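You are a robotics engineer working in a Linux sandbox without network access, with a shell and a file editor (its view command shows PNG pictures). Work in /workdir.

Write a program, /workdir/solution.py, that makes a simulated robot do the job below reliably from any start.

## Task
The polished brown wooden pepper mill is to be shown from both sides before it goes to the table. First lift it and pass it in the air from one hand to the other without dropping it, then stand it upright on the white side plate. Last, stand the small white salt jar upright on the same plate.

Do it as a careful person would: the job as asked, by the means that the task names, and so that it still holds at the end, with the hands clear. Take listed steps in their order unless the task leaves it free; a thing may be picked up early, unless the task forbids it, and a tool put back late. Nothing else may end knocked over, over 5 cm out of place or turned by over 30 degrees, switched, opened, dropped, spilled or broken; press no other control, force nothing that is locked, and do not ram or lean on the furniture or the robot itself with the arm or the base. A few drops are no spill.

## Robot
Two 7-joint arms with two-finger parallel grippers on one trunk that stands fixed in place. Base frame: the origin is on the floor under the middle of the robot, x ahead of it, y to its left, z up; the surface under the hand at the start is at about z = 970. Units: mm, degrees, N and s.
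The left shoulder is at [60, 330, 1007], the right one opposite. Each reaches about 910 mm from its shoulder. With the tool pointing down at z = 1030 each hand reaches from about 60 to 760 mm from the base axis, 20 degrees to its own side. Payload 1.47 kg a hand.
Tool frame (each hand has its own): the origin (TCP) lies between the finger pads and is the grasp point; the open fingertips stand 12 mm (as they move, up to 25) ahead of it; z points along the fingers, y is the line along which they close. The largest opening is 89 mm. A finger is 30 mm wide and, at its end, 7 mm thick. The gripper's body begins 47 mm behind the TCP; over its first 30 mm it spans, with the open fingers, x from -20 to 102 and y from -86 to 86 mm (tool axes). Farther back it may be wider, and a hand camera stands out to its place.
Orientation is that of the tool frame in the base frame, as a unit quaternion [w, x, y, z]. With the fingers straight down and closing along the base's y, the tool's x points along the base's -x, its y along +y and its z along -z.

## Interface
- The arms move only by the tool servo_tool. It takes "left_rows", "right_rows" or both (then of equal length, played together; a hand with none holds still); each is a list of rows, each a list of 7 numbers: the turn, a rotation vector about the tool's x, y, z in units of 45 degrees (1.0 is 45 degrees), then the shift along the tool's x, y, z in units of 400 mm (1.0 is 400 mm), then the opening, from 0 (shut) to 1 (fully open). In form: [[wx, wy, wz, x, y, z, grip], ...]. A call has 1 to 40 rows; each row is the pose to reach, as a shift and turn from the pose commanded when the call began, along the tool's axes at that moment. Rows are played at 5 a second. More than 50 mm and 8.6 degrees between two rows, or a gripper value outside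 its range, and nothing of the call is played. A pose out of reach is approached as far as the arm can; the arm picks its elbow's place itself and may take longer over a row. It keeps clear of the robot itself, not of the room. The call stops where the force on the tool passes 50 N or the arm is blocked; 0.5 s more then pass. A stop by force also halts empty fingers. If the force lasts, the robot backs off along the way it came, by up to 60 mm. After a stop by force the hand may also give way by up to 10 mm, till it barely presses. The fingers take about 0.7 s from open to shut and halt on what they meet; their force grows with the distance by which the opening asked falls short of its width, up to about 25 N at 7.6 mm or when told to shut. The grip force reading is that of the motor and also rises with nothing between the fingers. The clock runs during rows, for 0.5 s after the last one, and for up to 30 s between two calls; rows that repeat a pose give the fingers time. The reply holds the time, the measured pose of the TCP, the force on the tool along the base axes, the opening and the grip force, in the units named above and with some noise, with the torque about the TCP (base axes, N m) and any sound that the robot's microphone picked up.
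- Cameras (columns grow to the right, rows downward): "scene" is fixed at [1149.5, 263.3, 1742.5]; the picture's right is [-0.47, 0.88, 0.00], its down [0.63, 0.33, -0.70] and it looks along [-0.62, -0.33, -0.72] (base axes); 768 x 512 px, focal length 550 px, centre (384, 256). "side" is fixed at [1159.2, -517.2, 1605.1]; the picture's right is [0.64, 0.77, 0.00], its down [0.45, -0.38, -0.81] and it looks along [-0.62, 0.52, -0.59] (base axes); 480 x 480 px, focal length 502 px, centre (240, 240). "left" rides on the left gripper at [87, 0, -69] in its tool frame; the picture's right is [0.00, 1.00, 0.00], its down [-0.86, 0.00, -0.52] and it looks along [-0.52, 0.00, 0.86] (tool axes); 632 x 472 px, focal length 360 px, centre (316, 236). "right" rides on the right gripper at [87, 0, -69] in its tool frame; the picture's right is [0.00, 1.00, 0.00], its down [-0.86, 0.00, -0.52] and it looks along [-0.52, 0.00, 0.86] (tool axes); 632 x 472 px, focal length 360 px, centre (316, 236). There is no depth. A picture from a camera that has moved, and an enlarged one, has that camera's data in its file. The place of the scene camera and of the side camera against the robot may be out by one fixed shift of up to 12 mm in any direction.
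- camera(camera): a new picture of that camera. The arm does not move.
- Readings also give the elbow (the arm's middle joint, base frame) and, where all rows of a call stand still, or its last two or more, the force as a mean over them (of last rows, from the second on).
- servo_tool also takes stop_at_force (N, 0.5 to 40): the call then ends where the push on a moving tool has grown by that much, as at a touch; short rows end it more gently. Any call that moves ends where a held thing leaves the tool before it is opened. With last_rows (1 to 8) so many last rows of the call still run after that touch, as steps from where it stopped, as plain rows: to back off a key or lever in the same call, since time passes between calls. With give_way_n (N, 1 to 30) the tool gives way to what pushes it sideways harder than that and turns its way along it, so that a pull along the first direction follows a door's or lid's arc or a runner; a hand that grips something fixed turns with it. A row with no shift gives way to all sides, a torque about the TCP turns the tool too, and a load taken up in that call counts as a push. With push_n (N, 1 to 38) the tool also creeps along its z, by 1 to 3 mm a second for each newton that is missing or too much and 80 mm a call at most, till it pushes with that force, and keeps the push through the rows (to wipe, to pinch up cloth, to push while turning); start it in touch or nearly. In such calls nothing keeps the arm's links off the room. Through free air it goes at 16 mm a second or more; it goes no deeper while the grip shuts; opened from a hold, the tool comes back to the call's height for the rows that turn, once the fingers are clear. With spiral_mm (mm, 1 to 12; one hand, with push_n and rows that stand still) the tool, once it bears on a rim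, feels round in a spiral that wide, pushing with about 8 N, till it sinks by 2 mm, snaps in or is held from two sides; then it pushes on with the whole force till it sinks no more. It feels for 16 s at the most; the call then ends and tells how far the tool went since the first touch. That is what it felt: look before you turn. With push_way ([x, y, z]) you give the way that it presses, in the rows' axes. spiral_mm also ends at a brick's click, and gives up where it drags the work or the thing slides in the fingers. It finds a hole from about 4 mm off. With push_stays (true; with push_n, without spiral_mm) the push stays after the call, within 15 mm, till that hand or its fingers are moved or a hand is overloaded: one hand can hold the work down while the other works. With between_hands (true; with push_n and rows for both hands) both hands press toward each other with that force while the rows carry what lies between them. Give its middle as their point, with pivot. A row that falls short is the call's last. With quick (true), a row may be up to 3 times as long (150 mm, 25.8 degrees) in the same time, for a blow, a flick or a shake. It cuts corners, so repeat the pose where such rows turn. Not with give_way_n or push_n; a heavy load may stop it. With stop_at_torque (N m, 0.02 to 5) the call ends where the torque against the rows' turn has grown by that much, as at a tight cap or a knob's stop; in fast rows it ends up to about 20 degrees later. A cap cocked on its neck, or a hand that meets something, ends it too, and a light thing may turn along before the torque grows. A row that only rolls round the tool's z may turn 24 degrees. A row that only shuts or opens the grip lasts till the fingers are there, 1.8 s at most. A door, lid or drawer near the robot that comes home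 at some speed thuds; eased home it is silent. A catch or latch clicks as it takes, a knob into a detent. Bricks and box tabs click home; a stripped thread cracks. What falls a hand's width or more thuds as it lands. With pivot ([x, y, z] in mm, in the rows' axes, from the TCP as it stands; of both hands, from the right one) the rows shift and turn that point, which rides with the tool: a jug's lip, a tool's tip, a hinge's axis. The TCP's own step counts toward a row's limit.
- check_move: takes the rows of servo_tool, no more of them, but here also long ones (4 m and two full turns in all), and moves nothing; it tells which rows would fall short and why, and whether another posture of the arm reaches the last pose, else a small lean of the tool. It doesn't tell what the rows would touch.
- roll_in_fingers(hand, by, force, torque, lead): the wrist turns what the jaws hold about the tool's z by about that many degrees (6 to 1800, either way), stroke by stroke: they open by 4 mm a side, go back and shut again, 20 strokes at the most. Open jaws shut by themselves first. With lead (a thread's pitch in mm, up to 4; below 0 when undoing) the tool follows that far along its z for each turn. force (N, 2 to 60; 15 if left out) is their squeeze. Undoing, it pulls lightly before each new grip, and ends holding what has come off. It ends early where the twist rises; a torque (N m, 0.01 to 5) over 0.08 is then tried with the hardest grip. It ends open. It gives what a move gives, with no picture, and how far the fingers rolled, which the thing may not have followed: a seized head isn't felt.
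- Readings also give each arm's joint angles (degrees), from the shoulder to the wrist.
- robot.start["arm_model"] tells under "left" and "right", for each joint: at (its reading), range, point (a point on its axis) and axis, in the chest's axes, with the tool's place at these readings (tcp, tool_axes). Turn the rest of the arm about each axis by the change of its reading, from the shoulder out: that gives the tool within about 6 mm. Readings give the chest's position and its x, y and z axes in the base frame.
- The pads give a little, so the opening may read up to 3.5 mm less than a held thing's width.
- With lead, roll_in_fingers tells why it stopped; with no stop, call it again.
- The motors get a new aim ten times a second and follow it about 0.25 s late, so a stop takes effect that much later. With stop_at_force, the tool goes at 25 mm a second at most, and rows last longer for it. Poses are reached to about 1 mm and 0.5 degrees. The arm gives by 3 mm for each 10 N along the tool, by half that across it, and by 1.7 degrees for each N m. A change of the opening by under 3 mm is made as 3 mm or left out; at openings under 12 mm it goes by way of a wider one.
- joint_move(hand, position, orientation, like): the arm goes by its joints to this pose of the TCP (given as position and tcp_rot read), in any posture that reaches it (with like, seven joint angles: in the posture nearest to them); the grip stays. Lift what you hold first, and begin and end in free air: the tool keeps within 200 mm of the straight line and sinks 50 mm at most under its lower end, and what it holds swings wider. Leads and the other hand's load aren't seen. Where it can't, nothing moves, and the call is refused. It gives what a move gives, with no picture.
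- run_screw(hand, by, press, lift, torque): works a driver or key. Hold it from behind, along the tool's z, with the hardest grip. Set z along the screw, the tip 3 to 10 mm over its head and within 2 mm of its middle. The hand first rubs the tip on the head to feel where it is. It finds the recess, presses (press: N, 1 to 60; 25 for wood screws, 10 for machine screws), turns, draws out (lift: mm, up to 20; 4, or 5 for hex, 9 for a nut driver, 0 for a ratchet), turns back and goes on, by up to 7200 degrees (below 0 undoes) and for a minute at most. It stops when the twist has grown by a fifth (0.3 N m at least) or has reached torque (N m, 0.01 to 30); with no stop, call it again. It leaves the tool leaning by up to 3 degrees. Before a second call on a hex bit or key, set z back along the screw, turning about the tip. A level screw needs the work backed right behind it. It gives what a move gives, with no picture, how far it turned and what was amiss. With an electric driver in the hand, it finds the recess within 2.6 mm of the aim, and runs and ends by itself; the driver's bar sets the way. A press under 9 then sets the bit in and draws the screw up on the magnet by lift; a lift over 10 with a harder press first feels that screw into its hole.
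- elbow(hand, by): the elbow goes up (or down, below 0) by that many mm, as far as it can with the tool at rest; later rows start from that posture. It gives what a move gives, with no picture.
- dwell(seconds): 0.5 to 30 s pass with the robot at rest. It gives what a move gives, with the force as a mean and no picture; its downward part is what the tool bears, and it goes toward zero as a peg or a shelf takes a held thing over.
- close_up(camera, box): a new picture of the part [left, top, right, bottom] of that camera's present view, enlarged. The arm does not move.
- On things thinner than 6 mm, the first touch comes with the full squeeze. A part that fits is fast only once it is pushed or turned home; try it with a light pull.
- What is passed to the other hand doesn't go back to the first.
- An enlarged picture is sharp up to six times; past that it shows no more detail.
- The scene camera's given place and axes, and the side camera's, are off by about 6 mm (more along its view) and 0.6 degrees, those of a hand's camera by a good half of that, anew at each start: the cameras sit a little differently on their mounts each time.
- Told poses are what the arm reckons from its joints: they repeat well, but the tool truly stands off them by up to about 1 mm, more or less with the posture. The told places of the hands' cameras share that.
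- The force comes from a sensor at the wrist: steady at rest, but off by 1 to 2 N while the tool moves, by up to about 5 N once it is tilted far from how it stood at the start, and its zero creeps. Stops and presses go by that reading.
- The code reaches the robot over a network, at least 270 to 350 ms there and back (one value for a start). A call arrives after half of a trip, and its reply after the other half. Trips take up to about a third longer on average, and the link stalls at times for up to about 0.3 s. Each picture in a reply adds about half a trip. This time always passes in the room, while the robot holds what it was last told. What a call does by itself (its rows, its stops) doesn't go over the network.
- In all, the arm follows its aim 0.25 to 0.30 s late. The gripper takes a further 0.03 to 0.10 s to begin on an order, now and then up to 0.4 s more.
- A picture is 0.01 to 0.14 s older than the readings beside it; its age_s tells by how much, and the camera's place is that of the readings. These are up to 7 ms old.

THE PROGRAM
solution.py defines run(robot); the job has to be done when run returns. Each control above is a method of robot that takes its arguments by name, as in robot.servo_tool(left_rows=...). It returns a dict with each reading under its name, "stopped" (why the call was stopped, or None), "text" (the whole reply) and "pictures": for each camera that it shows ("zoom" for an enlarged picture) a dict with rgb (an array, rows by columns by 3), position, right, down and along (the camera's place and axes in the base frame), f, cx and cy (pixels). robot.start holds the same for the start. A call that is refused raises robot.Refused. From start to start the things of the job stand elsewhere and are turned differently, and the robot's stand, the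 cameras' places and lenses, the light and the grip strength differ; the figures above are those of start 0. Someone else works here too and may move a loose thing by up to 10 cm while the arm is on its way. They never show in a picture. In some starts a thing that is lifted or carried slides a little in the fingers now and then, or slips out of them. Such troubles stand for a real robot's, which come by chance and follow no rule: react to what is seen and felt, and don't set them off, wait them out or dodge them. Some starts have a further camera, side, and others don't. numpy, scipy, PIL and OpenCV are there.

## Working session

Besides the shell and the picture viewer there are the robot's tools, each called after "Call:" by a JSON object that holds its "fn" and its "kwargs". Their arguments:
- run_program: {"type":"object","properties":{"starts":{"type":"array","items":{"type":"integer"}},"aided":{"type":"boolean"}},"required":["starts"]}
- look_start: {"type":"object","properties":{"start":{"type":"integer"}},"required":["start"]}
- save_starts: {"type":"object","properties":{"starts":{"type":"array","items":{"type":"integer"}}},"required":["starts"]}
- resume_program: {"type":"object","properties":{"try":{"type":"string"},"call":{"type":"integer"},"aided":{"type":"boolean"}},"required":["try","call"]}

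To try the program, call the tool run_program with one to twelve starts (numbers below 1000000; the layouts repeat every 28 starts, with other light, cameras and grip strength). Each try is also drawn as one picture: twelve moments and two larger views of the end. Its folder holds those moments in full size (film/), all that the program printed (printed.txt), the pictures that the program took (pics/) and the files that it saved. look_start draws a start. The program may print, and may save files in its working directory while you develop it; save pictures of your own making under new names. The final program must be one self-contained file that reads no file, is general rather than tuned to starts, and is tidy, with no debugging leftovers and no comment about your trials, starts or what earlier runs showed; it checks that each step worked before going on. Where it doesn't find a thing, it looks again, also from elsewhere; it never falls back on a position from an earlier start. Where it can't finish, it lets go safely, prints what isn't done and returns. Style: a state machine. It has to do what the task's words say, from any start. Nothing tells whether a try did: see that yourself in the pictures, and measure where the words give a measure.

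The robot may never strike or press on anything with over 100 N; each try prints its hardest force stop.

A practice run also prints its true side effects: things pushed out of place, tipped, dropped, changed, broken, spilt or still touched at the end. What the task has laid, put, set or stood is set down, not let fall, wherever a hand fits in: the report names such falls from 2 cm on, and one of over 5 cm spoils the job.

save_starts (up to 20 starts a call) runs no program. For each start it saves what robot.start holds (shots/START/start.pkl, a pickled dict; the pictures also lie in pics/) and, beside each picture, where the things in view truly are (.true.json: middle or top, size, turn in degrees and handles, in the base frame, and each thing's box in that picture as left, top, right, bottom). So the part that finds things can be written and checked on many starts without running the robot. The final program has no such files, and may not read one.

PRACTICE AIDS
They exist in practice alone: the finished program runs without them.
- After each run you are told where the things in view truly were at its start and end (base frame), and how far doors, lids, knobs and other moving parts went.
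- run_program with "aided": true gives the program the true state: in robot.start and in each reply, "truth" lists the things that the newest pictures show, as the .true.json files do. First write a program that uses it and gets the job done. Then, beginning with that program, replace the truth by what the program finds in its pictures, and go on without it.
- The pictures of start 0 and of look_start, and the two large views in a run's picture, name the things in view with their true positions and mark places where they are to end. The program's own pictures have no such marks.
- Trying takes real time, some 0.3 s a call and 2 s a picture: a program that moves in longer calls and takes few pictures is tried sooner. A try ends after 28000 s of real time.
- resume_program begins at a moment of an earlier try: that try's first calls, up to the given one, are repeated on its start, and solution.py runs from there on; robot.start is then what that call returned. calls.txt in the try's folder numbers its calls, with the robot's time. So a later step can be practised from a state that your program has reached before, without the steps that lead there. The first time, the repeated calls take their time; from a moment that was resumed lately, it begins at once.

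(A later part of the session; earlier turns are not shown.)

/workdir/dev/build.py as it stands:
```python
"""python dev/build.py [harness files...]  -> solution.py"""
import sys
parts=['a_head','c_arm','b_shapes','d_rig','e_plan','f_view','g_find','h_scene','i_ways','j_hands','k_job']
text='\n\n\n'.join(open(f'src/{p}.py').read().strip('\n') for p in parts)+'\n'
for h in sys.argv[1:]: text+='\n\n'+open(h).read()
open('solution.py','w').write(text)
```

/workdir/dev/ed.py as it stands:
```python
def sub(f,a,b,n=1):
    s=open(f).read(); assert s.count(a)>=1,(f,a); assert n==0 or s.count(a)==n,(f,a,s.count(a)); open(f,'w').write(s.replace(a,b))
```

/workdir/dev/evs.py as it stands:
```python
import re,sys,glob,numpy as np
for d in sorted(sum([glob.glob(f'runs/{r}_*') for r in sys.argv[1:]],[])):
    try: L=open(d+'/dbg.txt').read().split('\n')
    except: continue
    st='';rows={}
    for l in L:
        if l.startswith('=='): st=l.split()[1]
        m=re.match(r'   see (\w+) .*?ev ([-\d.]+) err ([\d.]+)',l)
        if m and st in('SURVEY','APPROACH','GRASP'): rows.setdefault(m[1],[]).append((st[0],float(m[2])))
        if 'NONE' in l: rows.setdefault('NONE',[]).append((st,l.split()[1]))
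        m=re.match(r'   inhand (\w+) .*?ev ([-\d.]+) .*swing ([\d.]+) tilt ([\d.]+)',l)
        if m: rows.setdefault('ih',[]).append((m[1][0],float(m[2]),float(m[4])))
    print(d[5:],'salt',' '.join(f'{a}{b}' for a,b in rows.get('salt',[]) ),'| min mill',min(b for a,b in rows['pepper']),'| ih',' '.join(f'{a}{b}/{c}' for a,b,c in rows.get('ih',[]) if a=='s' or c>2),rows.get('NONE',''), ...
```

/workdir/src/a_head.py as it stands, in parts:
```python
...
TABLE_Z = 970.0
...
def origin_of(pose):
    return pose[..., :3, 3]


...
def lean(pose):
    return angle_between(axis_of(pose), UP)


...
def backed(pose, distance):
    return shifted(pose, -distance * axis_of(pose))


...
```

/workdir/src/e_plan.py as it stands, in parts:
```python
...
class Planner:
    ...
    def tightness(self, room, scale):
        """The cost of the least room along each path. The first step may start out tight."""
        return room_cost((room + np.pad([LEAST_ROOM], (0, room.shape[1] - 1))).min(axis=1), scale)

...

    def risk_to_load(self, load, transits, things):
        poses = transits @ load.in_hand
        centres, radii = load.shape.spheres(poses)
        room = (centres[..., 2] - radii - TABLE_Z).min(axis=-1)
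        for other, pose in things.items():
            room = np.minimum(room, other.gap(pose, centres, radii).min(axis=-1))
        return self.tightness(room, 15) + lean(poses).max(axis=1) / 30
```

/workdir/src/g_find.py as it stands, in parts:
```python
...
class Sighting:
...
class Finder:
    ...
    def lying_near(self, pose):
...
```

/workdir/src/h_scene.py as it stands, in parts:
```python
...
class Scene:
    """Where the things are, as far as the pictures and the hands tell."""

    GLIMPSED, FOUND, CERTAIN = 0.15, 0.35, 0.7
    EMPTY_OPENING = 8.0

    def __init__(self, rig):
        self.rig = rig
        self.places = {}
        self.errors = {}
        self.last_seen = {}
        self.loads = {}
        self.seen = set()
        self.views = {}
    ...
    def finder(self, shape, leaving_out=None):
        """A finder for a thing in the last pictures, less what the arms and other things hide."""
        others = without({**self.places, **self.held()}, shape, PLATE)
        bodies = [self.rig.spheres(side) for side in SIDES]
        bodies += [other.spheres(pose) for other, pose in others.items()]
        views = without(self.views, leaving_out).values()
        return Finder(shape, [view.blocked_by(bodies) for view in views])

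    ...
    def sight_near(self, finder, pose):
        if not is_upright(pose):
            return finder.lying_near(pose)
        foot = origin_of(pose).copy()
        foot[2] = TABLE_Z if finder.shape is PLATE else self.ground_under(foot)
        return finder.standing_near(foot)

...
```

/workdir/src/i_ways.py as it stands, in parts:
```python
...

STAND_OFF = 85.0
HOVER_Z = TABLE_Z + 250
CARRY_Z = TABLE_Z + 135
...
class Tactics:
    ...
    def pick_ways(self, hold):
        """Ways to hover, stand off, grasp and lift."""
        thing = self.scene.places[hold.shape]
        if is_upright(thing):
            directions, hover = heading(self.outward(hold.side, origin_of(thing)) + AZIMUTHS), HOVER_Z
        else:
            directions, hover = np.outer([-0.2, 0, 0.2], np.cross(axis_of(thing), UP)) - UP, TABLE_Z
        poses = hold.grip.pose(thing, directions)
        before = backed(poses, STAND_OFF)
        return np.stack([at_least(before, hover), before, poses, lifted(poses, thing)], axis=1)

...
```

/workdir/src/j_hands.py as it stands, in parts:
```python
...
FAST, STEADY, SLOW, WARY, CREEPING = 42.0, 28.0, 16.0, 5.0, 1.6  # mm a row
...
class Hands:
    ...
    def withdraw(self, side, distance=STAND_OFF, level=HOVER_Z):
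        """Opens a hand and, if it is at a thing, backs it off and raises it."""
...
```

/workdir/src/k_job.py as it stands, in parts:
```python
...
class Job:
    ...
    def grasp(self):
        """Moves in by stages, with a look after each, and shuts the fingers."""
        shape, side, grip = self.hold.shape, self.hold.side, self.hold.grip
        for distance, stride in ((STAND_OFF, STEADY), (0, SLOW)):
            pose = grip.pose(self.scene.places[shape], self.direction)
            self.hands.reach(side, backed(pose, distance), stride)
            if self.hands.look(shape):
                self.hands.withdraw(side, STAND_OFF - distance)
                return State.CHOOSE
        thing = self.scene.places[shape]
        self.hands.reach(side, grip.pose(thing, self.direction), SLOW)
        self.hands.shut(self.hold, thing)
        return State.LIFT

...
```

```bash
cd /workdir && python - <<'E'
import sys; sys.path.insert(0,'dev')
from ed import sub
f='src/h_scene.py'
sub(f,"""    GLIMPSED, FOUND, CERTAIN = 0.15, 0.35, 0.7
""","""    GLIMPSED, FOUND, CERTAIN = 0.15, 0.35, 0.7
    LYING_HANDICAP = 0.3  # A lying thing has many more poses in which it may fit by chance.
""")
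sub(f,"""            return finder.lying_near(pose)
""","""            sighting = finder.lying_near(pose)
            return Sighting(sighting.pose, sighting.evidence - self.LYING_HANDICAP, sighting.error)
""")
f='src/e_plan.py'
sub(f,"""    def risk_to_load(self, load, transits, things):
""","""    def risk_to_load(self, load, transits, things):
        \"\"\"The cost of bringing a load near to things, of tilting it and of carrying it high.\"\"\"
""")
sub(f,"""        return self.tightness(room, 15) + lean(poses).max(axis=1) / 30
""","""        height = origin_of(poses)[..., 2].max(axis=1) - TABLE_Z
        return self.tightness(room, 15) + lean(poses).max(axis=1) / 30 + height / 150
""")
E
export OMP_NUM_THREADS=1 OPENBLAS_NUM_THREADS=1; (timeout 560 python dev/fk1.py plain 0 28 > /tmp/a.txt 2>&1 &  timeout 560 python dev/fk1.py mixed 60 90 > /tmp/b.txt 2>&1; wait); cat /tmp/a.txt /tmp/b.txt; python dev/build.py dev/spy.py; cp -r src backup/src_016
```

```text
plain {(True, False): 28} 186 s
mixed {(True, False): 30} 197 s
```

Call:
{"fn": "run_program", "kwargs": {"starts": [1020,2057,3094,41035,52068,63101,174142,285183,396224,507265,618306,729347]}}

```text
start 1020: the program ran to its end; ended at 163 s after 98 calls; force stops 0; side effects: none; picture: runs/016_start1020/film.png
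truly, at the start (base frame, mm): pepper mill middle [527.0, -149.0, 1060.0], turned -143.0 degrees; side plate middle [635.0, 304.0, 980.0], turned 56.0 degrees; salt jar middle [649.0, -130.0, 1013.0], turned 23.0 degrees; lid middle [649.0, -130.0, 1051.0], turned 23.0 degrees
truly, at the end (base frame, mm): pepper mill middle [655.0, 266.0, 1066.0], turned -172.0 degrees; side plate middle [635.0, 304.0, 980.0], turned 56.0 degrees; salt jar middle [603.0, 319.0, 1019.0], turned 45.0 degrees; lid middle [603.0, 319.0, 1058.0], turned 45.0 degrees
Done: the pepper mill was passed, and it stands on the plate with the salt jar.

start 2057: the program ran to its end; ended at 166 s after 98 calls; force stops 0; side effects: none; picture: runs/016_start2057/film.png
truly, at the start (base frame, mm): pepper mill middle [371.0, -61.0, 1060.0], turned 35.0 degrees; side plate middle [618.0, 113.0, 980.0], turned 117.0 degrees; salt jar middle [339.0, 72.0, 1013.0], turned -49.0 degrees; lid middle [339.0, 72.0, 1051.0], turned -49.0 degrees; lid middle [535.0, -271.0, 1064.0], turned -45.0 degrees; spice jar middle [535.0, -271.0, 1020.0], turned -45.0 degrees
truly, at the end (base frame, mm): pepper mill middle [623.0, 79.0, 1066.0], turned 3.0 degrees; side plate middle [618.0, 113.0, 980.0], turned 117.0 degrees; salt jar middle [603.0, 144.0, 1019.0], turned -9.0 degrees; lid middle [535.0, -271.0, 1064.0], turned -45.0 degrees; spice jar middle [535.0, -271.0, 1020.0], turned -45.0 degrees; lid middle [603.0, 144.0, 1058.0], turned -9.0 degrees
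Done: the pepper mill was passed, and it stands on the plate with the salt jar.

start 3094: the program ran to its end; ended at 158 s after 98 calls; force stops 0; side effects: none; picture: runs/016_start3094/film.png
truly, at the start (base frame, mm): pepper mill middle [299.0, -63.0, 1060.0], turned 171.0 degrees; side plate middle [714.0, 40.0, 980.0], turned 42.0 degrees; salt jar middle [522.0, 281.0, 1013.0], turned 61.0 degrees; lid middle [504.0, -108.0, 1064.0], turned -45.0 degrees; spice jar middle [504.0, -108.0, 1020.0], turned -45.0 degrees; lid middle [522.0, 281.0, 1051.0], turned 61.0 degrees
truly, at the end (base frame, mm): pepper mill middle [747.0, 22.0, 1066.0], turned -126.0 degrees; side plate middle [714.0, 40.0, 980.0], turned 42.0 degrees; salt jar middle [682.0, 59.0, 1019.0], turned 74.0 degrees; lid middle [504.0, -108.0, 1064.0], turned -45.0 degrees
truly, parts that move: island drawer slides from 0 (shut) to 410 (open) mm: 0 at the start, 0 to 0 on the way, 0 at the end
Done: the pepper mill was passed, and it stands on the plate with the salt jar.

start 41035: the program ran to its end; ended at 165 s after 98 calls; force stops 0; side effects: none; picture: runs/016_start41035/film.png
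truly, at the start (base frame, mm): pepper mill middle [385.0, -167.0, 1060.0], turned -33.0 degrees; side plate middle [512.0, 89.0, 980.0], turned -42.0 degrees; salt jar middle [510.0, 336.0, 1013.0], turned -6.0 degrees; lid middle [560.0, -93.0, 1064.0], turned -45.0 degrees; spice jar middle [560.0, -93.0, 1020.0], turned -45.0 degrees; lid middle [510.0, 336.0, 1051.0], turned -6.0 degrees
truly, at the end (base frame, mm): pepper mill middle [535.0, 118.0, 1066.0], turned -55.0 degrees; side plate middle [512.0, 89.0, 980.0], turned -42.0 degrees; salt jar middle [486.0, 63.0, 1019.0], turned -35.0 degrees; lid middle [486.0, 63.0, 1058.0], turned -35.0 degrees; lid middle [560.0, -93.0, 1064.0], turned -45.0 degrees
Done: the pepper mill was passed, and it stands on the plate with the salt jar.

start 52068: the program ran to its end; ended at 154 s after 98 calls; force stops 0; side effects: none; picture: runs/016_start52068/film.png
truly, at the start (base frame, mm): pepper mill middle [489.0, 214.0, 1060.0], turned 132.0 degrees; side plate middle [595.0, 101.0, 980.0], turned -137.0 degrees; salt jar middle [315.0, 72.0, 1013.0], turned -55.0 degrees; lid middle [315.0, 72.0, 1051.0], turned -55.0 degrees; lid middle [702.0, -104.0, 1064.0], turned -45.0 degrees
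truly, at the end (base frame, mm): pepper mill middle [597.0, 139.0, 1066.0], turned 68.0 degrees; side plate middle [595.0, 101.0, 980.0], turned -137.0 degrees; salt jar middle [581.0, 70.0, 1019.0], turned -90.0 degrees
Done: the pepper mill was passed, and it stands on the plate with the salt jar.

start 63101: the program ran to its end; ended at 162 s after 98 calls; force stops 0; side effects: none; picture: runs/016_start63101/film.png
truly, at the start (base frame, mm): pepper mill middle [490.0, 127.0, 1060.0], turned 46.0 degrees; side plate middle [771.0, 66.0, 980.0], turned 34.0 degrees; salt jar middle [361.0, -184.0, 1013.0], turned -8.0 degrees; lid middle [361.0, -184.0, 1051.0], turned -8.0 degrees; lid middle [591.0, -195.0, 1064.0], turned -45.0 degrees; spice jar middle [591.0, -195.0, 1020.0], turned -45.0 degrees
truly, at the end (base frame, mm): pepper mill middle [807.0, 50.0, 1066.0], turned 128.0 degrees; side plate middle [771.0, 66.0, 980.0], turned 34.0 degrees; salt jar middle [743.0, 86.0, 1019.0], turned 32.0 degrees; lid middle [591.0, -195.0, 1064.0], turned -45.0 degrees
Done: the pepper mill was passed, and it stands on the plate with the salt jar.

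start 174142: the program ran to its end; ended at 165 s after 98 calls; force stops 0; side effects: none; picture: runs/016_start174142/film.png
truly, at the start (base frame, mm): pepper mill middle [436.0, 81.0, 1060.0], turned 164.0 degrees; side plate middle [653.0, 45.0, 980.0], turned 23.0 degrees; salt jar middle [506.0, -238.0, 1013.0], turned -1.0 degrees; lid middle [506.0, -238.0, 1051.0], turned -1.0 degrees; lid middle [650.0, -254.0, 1064.0], turned -45.0 degrees
truly, at the end (base frame, mm): pepper mill middle [685.0, 26.0, 1066.0], turned -165.0 degrees; side plate middle [653.0, 45.0, 980.0], turned 23.0 degrees; salt jar middle [621.0, 67.0, 1019.0], turned 41.0 degrees; lid middle [650.0, -254.0, 1064.0], turned -45.0 degrees
Done: the pepper mill was passed, and it stands on the plate with the salt jar.

start 285183: the program ran to its end; ended at 165 s after 98 calls; force stops 0; side effects: none; picture: runs/016_start285183/film.png
truly, at the start (base frame, mm): pepper mill middle [377.0, 171.0, 1060.0], turned 67.0 degrees; side plate middle [803.0, 41.0, 980.0], turned 4.0 degrees; salt jar middle [404.0, 4.0, 1013.0], turned -148.0 degrees; lid middle [404.0, 4.0, 1051.0], turned -148.0 degrees; lid middle [658.0, -148.0, 1064.0], turned -45.0 degrees; spice jar middle [658.0, -148.0, 1020.0], turned -45.0 degrees
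truly, at the end (base frame, mm): pepper mill middle [837.0, 25.0, 1066.0], turned 108.0 degrees; side plate middle [803.0, 41.0, 980.0], turned 4.0 degrees; salt jar middle [778.0, 59.0, 1019.0], turned -94.0 degrees
truly, parts that move: island drawer slides from 0 (shut) to 410 (open) mm: 0 at the start, 0 to 0 on the way, 0 at the end
Done: the pepper mill was passed, and it stands on the plate with the salt jar.

start 396224: the program ran to its end; ended at 155 s after 98 calls; force stops 0; side effects: none; picture: runs/016_start396224/film.png
truly, at the start (base frame, mm): pepper mill middle [511.0, 5.0, 1060.0], turned -104.0 degrees; side plate middle [710.0, 146.0, 980.0], turned 130.0 degrees; salt jar middle [525.0, 200.0, 1013.0], turned -52.0 degrees; lid middle [525.0, 200.0, 1051.0], turned -52.0 degrees; lid middle [771.0, -35.0, 1064.0], turned -45.0 degrees; spice jar middle [771.0, -35.0, 1020.0], turned -45.0 degrees
truly, at the end (base frame, mm): pepper mill middle [741.0, 161.0, 1066.0], turned -167.0 degrees; side plate middle [710.0, 146.0, 980.0], turned 129.0 degrees; salt jar middle [679.0, 125.0, 1019.0], turned -79.0 degrees
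truly, parts that move: island drawer slides from 0 (shut) to 410 (open) mm: 0 at the start, 0 to 0 on the way, 0 at the end
Done: the pepper mill was passed, and it stands on the plate with the salt jar.

start 507265: the program ran to its end; ended at 163 s after 98 calls; force stops 0; side effects: none; picture: runs/016_start507265/film.png
truly, at the start (base frame, mm): pepper mill middle [490.0, 127.0, 1060.0], turned 46.0 degrees; side plate middle [771.0, 66.0, 980.0], turned 34.0 degrees; salt jar middle [361.0, -184.0, 1013.0], turned -8.0 degrees; lid middle [361.0, -184.0, 1051.0], turned -8.0 degrees; lid middle [591.0, -195.0, 1064.0], turned -45.0 degrees; spice jar middle [591.0, -195.0, 1020.0], turned -45.0 degrees
truly, at the end (base frame, mm): pepper mill middle [802.0, 47.0, 1066.0], turned 128.0 degrees; side plate middle [771.0, 66.0, 980.0], turned 34.0 degrees; salt jar middle [740.0, 83.0, 1019.0], turned 31.0 degrees; lid middle [591.0, -195.0, 1064.0], turned -45.0 degrees
Done: the pepper mill was passed, and it stands on the plate with the salt jar.

start 618306: the program ran to its end; ended at 162 s after 98 calls; force stops 0; side effects: none; picture: runs/016_start618306/film.png
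truly, at the start (base frame, mm): pepper mill middle [436.0, 81.0, 1060.0], turned 164.0 degrees; side plate middle [653.0, 45.0, 980.0], turned 23.0 degrees; salt jar middle [506.0, -238.0, 1013.0], turned -1.0 degrees; lid middle [506.0, -238.0, 1051.0], turned -1.0 degrees; lid middle [650.0, -254.0, 1064.0], turned -45.0 degrees
truly, at the end (base frame, mm): pepper mill middle [648.0, 6.0, 1066.0], turned 163.0 degrees; side plate middle [653.0, 45.0, 980.0], turned 23.0 degrees; salt jar middle [628.0, 73.0, 1019.0], turned -4.0 degrees; lid middle [650.0, -254.0, 1064.0], turned -45.0 degrees
Done: the pepper mill was passed, and it stands on the plate with the salt jar.

start 729347: the program ran to its end; ended at 157 s after 98 calls; force stops 0; side effects: none; picture: runs/016_start729347/film.png
truly, at the start (base frame, mm): pepper mill middle [377.0, 170.0, 1060.0], turned 67.0 degrees; side plate middle [803.0, 40.0, 980.0], turned 4.0 degrees; salt jar middle [404.0, 4.0, 1013.0], turned -148.0 degrees; lid middle [404.0, 4.0, 1051.0], turned -148.0 degrees; lid middle [658.0, -148.0, 1064.0], turned -45.0 degrees; spice jar middle [658.0, -148.0, 1020.0], turned -45.0 degrees
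truly, at the end (base frame, mm): pepper mill middle [830.0, 19.0, 1066.0], turned 107.0 degrees; side plate middle [803.0, 40.0, 980.0], turned 4.0 degrees; salt jar middle [767.0, 56.0, 1019.0], turned -112.0 degrees
Done: the pepper mill was passed, and it stands on the plate with the salt jar.
```

```bash
cd /workdir && grep -h "heard" runs/016_*/dbg.txt | cut -c1-250 | head; python dev/evs.py 016; grep -h "plan " runs/016_*/dbg.txt | awk '{print $6}' | sort -n | tail -5; grep -E "^==|servo|dwell" runs/016_start41035/dbg.txt | cut -c1-175 | sed 's/Grip(height=//; s/cost=.*flipped=False)//'
```

```text
016_start1020 salt S1.26 A1.25 G1.28 G1.36 S1.25 A1.47 G1.28 G1.04 S0.5 | min mill 1.12 | ih s0.56/0.8 s0.28/3.6  4
016_start174142 salt S1.27 A0.83 G0.87 G0.52 S1.18 A1.34 G1.33 G1.38 S0.78 | min mill 1.34 | ih s0.62/0.3 s0.63/0.3  4
016_start2057 salt S0.91 A0.99 G1.0 G0.33 S0.87 A1.4 G1.2 G1.1 S0.64 | min mill 1.64 | ih p0.85/2.4 s0.55/4.7 s0.21/0.7  4
016_start285183 salt S1.17 A0.77 G0.64 G0.36 S1.1 A1.33 G1.09 G1.12 S0.76 | min mill 1.5 | ih s0.4/1.4 s0.24/0.2  4
016_start3094 salt S1.11 A0.82 G0.83 G0.81 S1.11 A1.21 G1.05 G1.21 S0.74 | min mill 1.52 | ih s0.57/0.2 s0.51/0.7  4
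016_start396224 salt S1.02 A0.73 G0.67 G0.25 S1.02 A1.01 G1.01 G0.96 S0.71 | min mill 1.5 | ih s0.53/0.3 s0.51/4.8  4
016_start41035 salt S1.1 A0.41 G0.4 G0.41 S1.05 A1.12 G1.11 G1.15 S0.6 | min mill 0.99 | ih s0.39/0.2 s0.38/4.3  4
016_start507265 salt S1.41 A0.6 G0.43 G0.53 S1.32 A1.48 G1.46 G1.42 S0.63 | min mill 1.53 | ih s0.63/0.2 s0.34/0.2  4
016_start52068 salt S1.09 A1.39 G1.22 G1.19 S1.16 A0.89 G0.77 G0.75 S0.73 | min mill 1.44 | ih s0.42/0.3 s0.31/4.0 [('CARRY', 'salt')] 4
016_start618306 salt S1.37 A0.8 G0.87 G0.54 S1.39 A1.44 G1.35 G1.41 S0.79 | min mill 1.47 | ih s0.59/0.2 s0.3/4.3  4
016_start63101 salt S1.39 A0.49 G0.4 G0.62 S1.44 A1.57 G1.41 G1.55 S0.81 | min mill 1.36 | ih s0.63/0.2 s0.5/2.1  4
016_start729347 salt S1.28 A0.84 G0.79 G0.42 S1.28 A1.42 G1.27 G1.44 S0.8 | min mill 1.34 | ih s0.79/0.2 s0.72/3.7  4
5.9
6.0
6.1
6.1
6.4
== SURVEY #0 t=0.0 None
  #1 servo_tool left t=6.9 p=[339.9, 329.8, 1370.5] q=[-2, -59, -12, 121, 31, 66, -42] F=[0.1, -0.3, 0.1] w=88.8 g=0.0 stop=None 
  #2 servo_tool right t=12.7 p=[339.5, -330.2, 1370.0] q=[-5, -58, -11, 121, 34, 67, -44] F=[0.4, 1.1, 1.4] w=88.8 g=0.0 stop=None 
== CHOOSE #6 t=12.7 None
== APPROACH #6 t=12.7 ('pepper mill', 'left', 142, pitch=45, short=3, )
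  #7 servo_tool left t=20.6 p=[398.2, -105.7, 1219.4] q=[35, -2, 2, 92, 42, 72, -71] F=[-0.3, -0.1, 0.1] w=88.8 g=0.1 stop=None 
== GRASP #11 t=20.6 ('pepper mill', 'left', 142, pitch=45, short=3, )
  #12 servo_tool left t=24.6 p=[399.3, -107.4, 1173.7] q=[35, -3, 3, 100, 44, 66, -76] F=[-0.1, -0.1, 0.1] w=88.8 g=0.0 stop=None 
  #17 servo_tool left t=29.7 p=[387.1, -166.9, 1113.9] q=[39, 3, 7, 103, 45, 55, -77] F=[-0.1, -0.1, 0.2] w=88.8 g=0.1 stop=None 
  #22 servo_tool left t=33.6 p=[387.8, -166.8, 1114.1] q=[39, 3, 7, 103, 45, 54, -76] F=[-0.1, -0.1, 0.0] w=88.8 g=0.0 stop=None 
  #23 servo_tool left t=35.5 p=[387.6, -166.8, 1114.2] q=[39, 3, 7, 103, 45, 54, -77] F=[-0.3, 0.0, 0.1] w=47.1 g=27.0 stop=None 
== LIFT #23 t=35.5 ('pepper mill', 'left', 142, pitch=45, short=3, )
  #24 servo_tool left t=38.6 p=[388.8, -166.8, 1249.6] q=[37, 6, 7, 80, 38, 71, -62] F=[0.1, -0.2, -1.9] w=47.1 g=26.5 stop=None 
== PRESENT #24 t=38.6 ('pepper mill', 'left', 142, pitch=45, short=3, )
  #25 servo_tool left t=40.9 p=[420.4, -104.7, 1248.7] q=[34, -3, 4, 90, 38, 66, -59] F=[-0.6, 0.1, -2.0] w=47.1 g=27.2 stop=None 
== TAKE_OVER #29 t=40.9 ('pepper mill', 'left', 142, pitch=45, short=3, )
  #30 servo_tool right t=47.7 p=[419.5, -189.6, 1210.0] q=[33, -28, -37, 123, 56, 84, -99] F=[-1.4, 1.3, 0.6] w=88.8 g=0.0 stop=None 
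  #35 servo_tool right t=53.9 p=[421.0, -105.9, 1184.0] q=[36, -27, -28, 129, 62, 72, -100] F=[-1.9, 1.2, 0.7] w=88.8 g=0.1 stop=None 
  #36 servo_tool right t=55.9 p=[420.1, -105.8, 1184.4] q=[36, -27, -28, 129, 62, 72, -100] F=[-3.9, 1.4, 0.8] w=49.7 g=26.8 stop=None 
== LET_GO #36 t=55.9 ('pepper mill', 'left', 142, pitch=45, short=3, )
  #37 dwell left t=57.2 p=[420.7, -104.5, 1249.0] q=[34, -3, 4, 90, 38, 66, -60] F=[2.4, 0.2, -1.4] w=47.1 g=26.3 stop=None 
  #37 dwell right t=57.2 p=[420.0, -105.8, 1184.4] q=[36, -27, -28, 129, 62, 72, -100] F=[-3.8, 1.0, 0.9] w=49.7 g=27.2 stop=None 
  #38 servo_tool left t=59.2 p=[420.0, -104.5, 1249.1] q=[34, -3, 4, 90, 38, 67, -59] F=[-0.1, -0.1, 0.2] w=88.8 g=0.1 stop=None 
  #39 servo_tool left t=61.7 p=[420.5, -44.4, 1309.0] q=[30, -5, 0, 82, 38, 79, -59] F=[-0.1, -0.1, 0.0] w=88.8 g=0.1 stop=None 
  #40 servo_tool left t=65.4 p=[340.1, 330.2, 1370.4] q=[5, -60, -13, 122, 26, 63, -38] F=[0.2, 0.3, 0.1] w=88.8 g=0.0 stop=None 
== CARRY #40 t=65.4 ('pepper mill', 'right', 78, pitch=18, short=3, )
  #41 servo_tool right t=70.0 p=[533.3, 117.5, 1184.1] q=[47, 1, -2, 108, 89, 13, -93] F=[-0.8, 1.5, 0.9] w=49.7 g=27.0 stop=None 
== SET_DOWN #45 t=70.0 ('pepper mill', 'right', 78, pitch=18, short=3, )
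  #46 servo_tool right t=75.2 p=[534.1, 114.9, 1184.7] q=[47, 1, -2, 108, 89, 13, -94] F=[-1.1, 1.3, 0.8] w=49.7 g=27.4 stop=None 
  #47 servo_tool right t=80.9 p=[533.6, 115.5, 1075.5] q=[46, 6, -3, 112, 123, 18, -128] F=[-0.6, 1.4, 1.1] w=49.7 g=26.7 stop=None 
  #48 servo_tool right t=85.5 p=[534.4, 116.1, 1055.3] q=[46, 8, -3, 113, 129, 19, -135] F=[-0.5, 1.8, 1.2] w=49.7 g=26.7 stop=stopped in row 18 (right hand): the force on the
  #53 servo_tool right t=91.1 p=[534.1, 115.2, 1055.1] q=[46, 8, -3, 113, 129, 19, -135] F=[-0.5, 1.2, 0.9] w=88.3 g=0.1 stop=None 
  #54 servo_tool right t=93.6 p=[491.6, 46.4, 1081.2] q=[44, -8, -4, 128, 122, 20, -130] F=[-0.5, 1.6, 0.9] w=88.3 g=0.1 stop=None 
  #55 servo_tool right t=95.9 p=[491.4, 46.4, 1220.5] q=[44, -16, -2, 121, 78, 16, -83] F=[-0.3, 1.3, 1.0] w=88.3 g=0.1 stop=None 
== SURVEY #55 t=95.9 ('pepper mill', 'right', 78, pitch=18, short=3, )
  #56 servo_tool right t=99.7 p=[341.5, -330.0, 1371.8] q=[8, -60, -14, 122, 23, 62, -36] F=[0.2, 1.1, 0.9] w=88.3 g=0.1 stop=None 
== CHOOSE #60 t=99.7 ('pepper mill', 'right', 78, pitch=18, short=3, )
== APPROACH #60 t=99.7 ('salt jar', 'right', 50, pitch=35, short=4, )
  #61 servo_tool right t=108.8 p=[473.0, 270.9, 1216.7] q=[50, 16, 7, 82, -4, 26, 3] F=[-0.1, 0.5, 0.7] w=88.3 g=0.1 stop=None 
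== GRASP #65 t=108.8 ('salt jar', 'right', 50, pitch=35, short=4, )
  #66 servo_tool right t=113.7 p=[472.4, 272.3, 1071.1] q=[51, 20, 4, 101, -8, 4, 7] F=[-0.6, 0.9, 1.0] w=88.3 g=0.0 stop=None 
  #71 servo_tool right t=118.6 p=[512.2, 331.6, 1022.0] q=[53, 38, 3, 82, -9, 5, 7] F=[-0.6, 1.4, 0.4] w=88.3 g=0.0 stop=None 
  #76 servo_tool right t=122.6 p=[511.3, 331.9, 1022.7] q=[53, 38, 3, 83, -9, 4, 7] F=[-0.5, 0.9, 0.7] w=88.3 g=0.1 stop=None 
  #77 servo_tool right t=124.5 p=[511.7, 331.9, 1023.1] q=[52, 38, 4, 83, -9, 4, 6] F=[-1.2, 1.3, 0.9] w=47.6 g=26.6 stop=None 
== LIFT #77 t=124.5 ('salt jar', 'right', 50, pitch=35, short=4, )
  #78 servo_tool right t=127.6 p=[511.7, 332.8, 1157.7] q=[51, 33, 7, 67, -7, 24, 4] F=[-0.7, 0.9, -1.0] w=47.6 g=26.8 stop=None 
== CARRY #78 t=127.6 ('salt jar', 'right', 50, pitch=35, short=4, )
  #79 servo_tool right t=132.3 p=[482.6, 63.9, 1158.6] q=[66, -12, -20, 121, -49, 23, 54] F=[-0.3, 1.0, -1.1] w=47.6 g=27.2 stop=None 
== SET_DOWN #83 t=132.3 ('salt jar', 'right', 50, pitch=35, short=4, )
  #84 servo_tool right t=137.7 p=[480.9, 62.2, 1159.1] q=[66, -13, -20, 122, -50, 23, 54] F=[0.2, 0.6, -1.0] w=47.6 g=26.7 stop=None 
  #85 servo_tool right t=143.5 p=[482.5, 62.7, 1051.2] q=[57, -5, -16, 128, -79, 12, 85] F=[0.3, 0.6, -0.9] w=47.6 g=26.6 stop=None 
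  #86 servo_tool right t=148.1 p=[481.9, 62.5, 1028.9] q=[56, -3, -16, 127, -88, 10, 94] F=[0.5, 1.0, 1.1] w=47.6 g=26.7 stop=stopped in row 18 (right hand): the force on the 
  #91 servo_tool right t=153.9 p=[481.8, 62.5, 1028.8] q=[56, -3, -16, 127, -88, 10, 94] F=[0.0, 0.8, 0.9] w=88.8 g=0.0 stop=None 
  #92 servo_tool right t=156.4 p=[418.7, 30.1, 1076.3] q=[59, -21, -13, 140, -73, 19, 78] F=[-0.2, 0.5, 1.0] w=88.8 g=0.0 stop=None 
  #93 servo_tool right t=159.0 p=[420.7, 29.3, 1220.6] q=[69, -27, -16, 124, -47, 37, 51] F=[0.2, 0.7, 0.6] w=88.8 g=0.2 stop=None 
== SURVEY #93 t=159.0 ('salt jar', 'right', 50, pitch=35, short=4, )
  #94 servo_tool right t=162.7 p=[339.3, -329.9, 1371.0] q=[62, -76, -18, 121, -34, 68, 8] F=[0.3, 0.8, 1.3] w=88.8 g=0.0 stop=None 
== CHOOSE #98 t=162.7 ('salt jar', 'right', 50, pitch=35, short=4, )
```

View /workdir/runs/016_start41035/film.png

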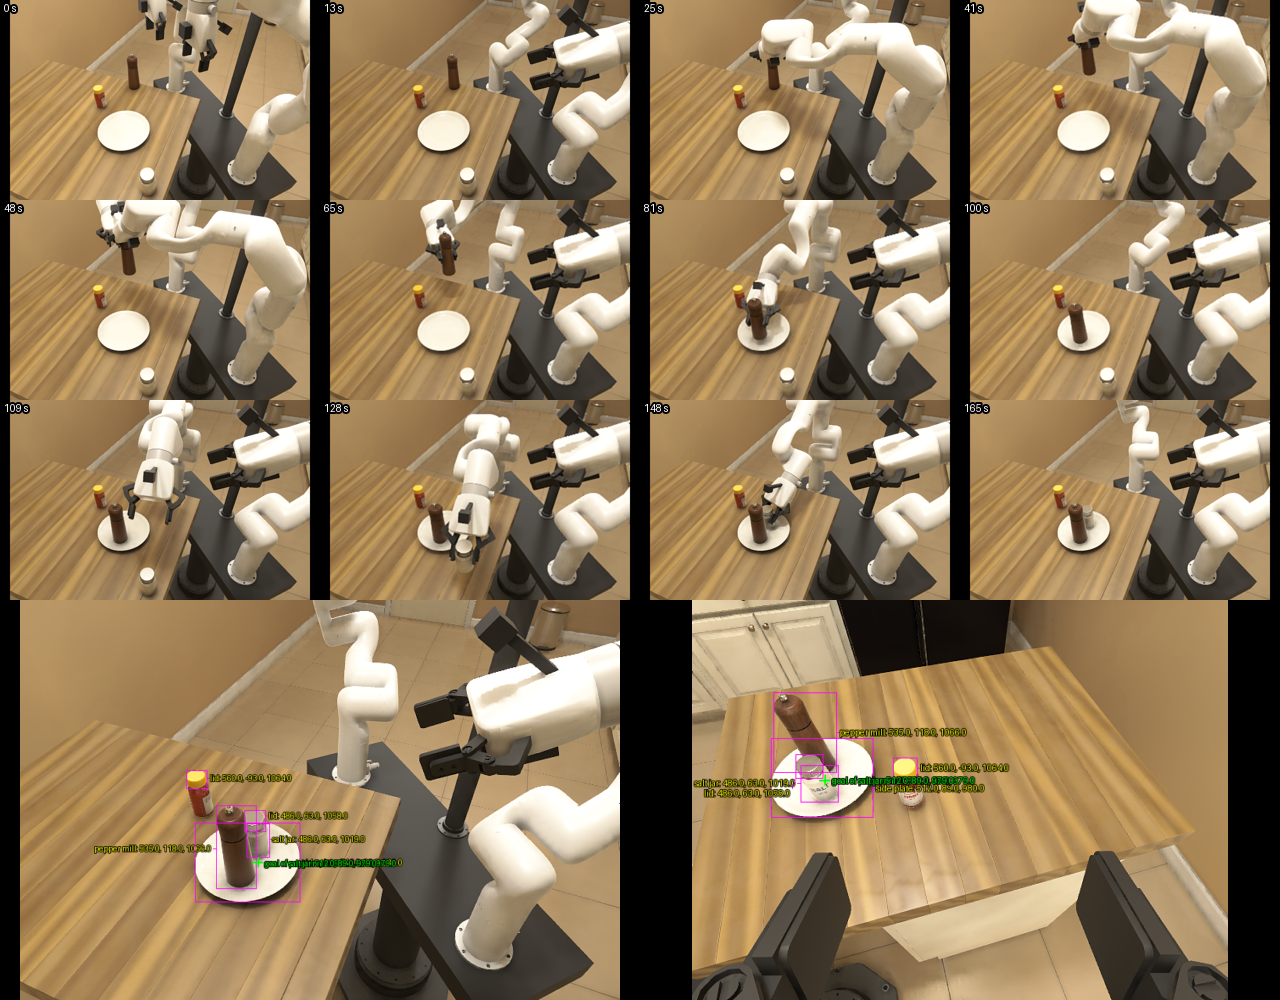

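```bash
cd /workdir && python - <<'E'
import sys; sys.path.insert(0,'dev')
from ed import sub
f='src/i_ways.py'
sub(f,"""STAND_OFF = 85.0
""","""STAND_OFF = 85.0  # How far back a hand is clear of a thing.
RUN_UP = 110.0  # How far back it also stays above a standing thing that is not where it should be.
""")
sub(f,"        before = backed(poses, STAND_OFF)\n","        before = backed(poses, RUN_UP)\n")
f='src/k_job.py'
sub(f,"((STAND_OFF, STEADY), (0, SLOW))","((RUN_UP, STEADY), (0, SLOW))")
sub(f,"self.hands.withdraw(side, STAND_OFF - distance)","self.hands.withdraw(side, RUN_UP - distance)")
E
export OMP_NUM_THREADS=1 OPENBLAS_NUM_THREADS=1; ( (python dev/fk1.py plain 0 28; python dev/fk1.py moved 60 110) > /tmp/a.txt 2>&1 &  python dev/fk1.py mixed 90 170 > /tmp/b.txt 2>&1; wait); cat /tmp/a.txt /tmp/b.txt
```

```text
plain {(True, False): 28} 177 s
moved {(True, False): 50} 329 s
153 False {'side plate': [723.0, 115.0], 'pepper mill': [592.0, -5.0], 'spice jar': [515.0, -120.0], 'salt jar': [583.0, -97.0]} [] {'APPROACH: the left arm finds no clear way': 13}
mixed {(True, False): 79, (False, False): 1} 568 s
```

```bash
cd /workdir && export OMP_NUM_THREADS=1; python dev/fk1.py mixed 153 154 v | cut -c1-220 | head -40
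```

```text
== SURVEY None {'left': [48, -14, -6, 70, -2, 124, -139], 'right': [42, -14, -1, 72, 0, 122, -139]}
== CHOOSE None {'left': [-7, -58, -11, 121, 36, 68, -45], 'right': [-2, -59, -12, 121, 31, 66, -42]}
== APPROACH ('pepper mill', 'right', Grip(height=142, pitch=45, short=3, cost=0.0, flipped=False)) {'left': [-7, -58, -11, 121, 36, 68, -45], 'right': [-2, -59, -12, 121, 31, 66, -42]}
== GRASP ('pepper mill', 'right', Grip(height=142, pitch=45, short=3, cost=0.0, flipped=False)) {'left': [-7, -58, -11, 121, 36, 68, -45], 'right': [17, -8, 0, 101, 36, 57, -56]}
== LIFT ('pepper mill', 'right', Grip(height=142, pitch=45, short=3, cost=0.0, flipped=False)) {'left': [-7, -58, -11, 121, 36, 68, -45], 'right': [21, 3, 4, 106, 40, 40, -60]}
== PRESENT ('pepper mill', 'right', Grip(height=142, pitch=45, short=3, cost=0.0, flipped=False)) {'left': [-7, -58, -11, 121, 36, 68, -45], 'right': [20, 5, 3, 83, 31, 58, -46]}
== TAKE_OVER ('pepper mill', 'right', Grip(height=142, pitch=45, short=3, cost=0.0, flipped=False)) {'left': [-7, -58, -11, 121, 36, 68, -45], 'right': [17, 11, 3, 73, 37, 71, -60]}
== LET_GO ('pepper mill', 'right', Grip(height=142, pitch=45, short=3, cost=0.0, flipped=False)) {'left': [19, 27, -14, 72, 77, 96, -100], 'right': [17, 11, 3, 73, 37, 71, -60]}
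== CARRY ('pepper mill', 'left', Grip(height=78, pitch=18, short=3, cost=4.0, flipped=False)) {'left': [19, 27, -14, 72, 77, 96, -100], 'right': [-8, -57, -10, 121, 36, 69, -46]}
== SET_DOWN ('pepper mill', 'left', Grip(height=78, pitch=18, short=3, cost=4.0, flipped=False)) {'left': [12, 24, -21, 77, 82, 82, -98], 'right': [-8, -57, -10, 121, 36, 69, -46]}
== SURVEY ('pepper mill', 'left', Grip(height=78, pitch=18, short=3, cost=4.0, flipped=False)) {'left': [5, 23, -24, 74, 81, 92, -96], 'right': [-8, -57, -10, 121, 36, 69, -46]}
== CHOOSE ('pepper mill', 'left', Grip(height=78, pitch=18, short=3, cost=4.0, flipped=False)) {'left': [-8, -57, -10, 121, 37, 69, -46], 'right': [-8, -57, -10, 121, 36, 69, -46]}
== APPROACH ('salt jar', 'left', Grip(height=50, pitch=45, short=4, cost=0.0, flipped=False)) {'left': [-8, -57, -10, 121, 37, 69, -46], 'right': [-8, -57, -10, 121, 36, 69, -46]}
Trouble in APPROACH: the left arm finds no clear way
== RECOVER ('salt jar', 'left', Grip(height=50, pitch=45, short=4, cost=0.0, flipped=False)) {'left': [-8, -57, -10, 121, 37, 69, -46], 'right': [-8, -57, -10, 121, 36, 69, -46]}
== SURVEY ('salt jar', 'left', Grip(height=50, pitch=45, short=4, cost=0.0, flipped=False)) {'left': [-8, -57, -10, 121, 37, 69, -46], 'right': [-8, -57, -10, 121, 36, 69, -46]}
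== CHOOSE ('salt jar', 'left', Grip(height=50, pitch=45, short=4, cost=0.0, flipped=False)) {'left': [-8, -57, -10, 121, 37, 69, -46], 'right': [-8, -57, -10, 121, 36, 69, -46]}
== APPROACH ('salt jar', 'left', Grip(height=50, pitch=45, short=4, cost=0.0, flipped=False)) {'left': [-8, -57, -10, 121, 37, 69, -46], 'right': [-8, -57, -10, 121, 36, 69, -46]}
Trouble in APPROACH: the left arm finds no clear way
== RECOVER ('salt jar', 'left', Grip(height=50, pitch=45, short=4, cost=0.0, flipped=False)) {'left': [-8, -57, -10, 121, 37, 69, -46], 'right': [-8, -57, -10, 121, 36, 69, -46]}
== SURVEY ('salt jar', 'left', Grip(height=50, pitch=45, short=4, cost=0.0, flipped=False)) {'left': [-8, -57, -10, 121, 37, 69, -46], 'right': [-8, -57, -10, 121, 36, 69, -46]}
== CHOOSE ('salt jar', 'left', Grip(height=50, pitch=45, short=4, cost=0.0, flipped=False)) {'left': [-8, -57, -10, 121, 37, 69, -46], 'right': [-8, -57, -10, 121, 36, 69, -46]}
== APPROACH ('salt jar', 'left', Grip(height=50, pitch=45, short=4, cost=0.0, flipped=False)) {'left': [-8, -57, -10, 121, 37, 69, -46], 'right': [-8, -57, -10, 121, 36, 69, -46]}
Trouble in APPROACH: the left arm finds no clear way
== RECOVER ('salt jar', 'left', Grip(height=50, pitch=45, short=4, cost=0.0, flipped=False)) {'left': [-8, -57, -10, 121, 37, 69, -46], 'right': [-8, -57, -10, 121, 36, 69, -46]}
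== SURVEY ('salt jar', 'left', Grip(height=50, pitch=45, short=4, cost=0.0, flipped=False)) {'left': [-8, -57, -10, 121, 37, 69, -46], 'right': [-8, -57, -10, 121, 36, 69, -46]}
== CHOOSE ('salt jar', 'left', Grip(height=50, pitch=45, short=4, cost=0.0, flipped=False)) {'left': [-8, -57, -10, 121, 37, 69, -46], 'right': [-8, -57, -10, 121, 36, 69, -46]}
== APPROACH ('salt jar', 'left', Grip(height=50, pitch=45, short=4, cost=0.0, flipped=False)) {'left': [-8, -57, -10, 121, 37, 69, -46], 'right': [-8, -57, -10, 121, 36, 69, -46]}
Trouble in APPROACH: the left arm finds no clear way
== RECOVER ('salt jar', 'left', Grip(height=50, pitch=45, short=4, cost=0.0, flipped=False)) {'left': [-8, -57, -10, 121, 37, 69, -46], 'right': [-8, -57, -10, 121, 36, 69, -46]}
== SURVEY ('salt jar', 'left', Grip(height=50, pitch=45, short=4, cost=0.0, flipped=False)) {'left': [-8, -57, -10, 121, 37, 69, -46], 'right': [-8, -57, -10, 121, 36, 69, -46]}
== CHOOSE ('salt jar', 'left', Grip(height=50, pitch=45, short=4, cost=0.0, flipped=False)) {'left': [-8, -57, -10, 121, 37, 69, -46], 'right': [-8, -57, -10, 121, 36, 69, -46]}
== APPROACH ('salt jar', 'left', Grip(height=50, pitch=45, short=4, cost=0.0, flipped=False)) {'left': [-8, -57, -10, 121, 37, 69, -46], 'right': [-8, -57, -10, 121, 36, 69, -46]}
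Trouble in APPROACH: the left arm finds no clear way
== RECOVER ('salt jar', 'left', Grip(height=50, pitch=45, short=4, cost=0.0, flipped=False)) {'left': [-8, -57, -10, 121, 37, 69, -46], 'right': [-8, -57, -10, 121, 36, 69, -46]}
== SURVEY ('salt jar', 'left', Grip(height=50, pitch=45, short=4, cost=0.0, flipped=False)) {'left': [-8, -57, -10, 121, 37, 69, -46], 'right': [-8, -57, -10, 121, 36, 69, -46]}
== CHOOSE ('salt jar', 'left', Grip(height=50, pitch=45, short=4, cost=0.0, flipped=False)) {'left': [-8, -57, -10, 121, 37, 69, -46], 'right': [-8, -57, -10, 121, 36, 69, -46]}
== APPROACH ('salt jar', 'left', Grip(height=50, pitch=45, short=4, cost=0.0, flipped=False)) {'left': [-8, -57, -10, 121, 37, 69, -46], 'right': [-8, -57, -10, 121, 36, 69, -46]}
Trouble in APPROACH: the left arm finds no clear way
== RECOVER ('salt jar', 'left', Grip(height=50, pitch=45, short=4, cost=0.0, flipped=False)) {'left': [-8, -57, -10, 121, 37, 69, -46], 'right': [-8, -57, -10, 121, 36, 69, -46]}
```

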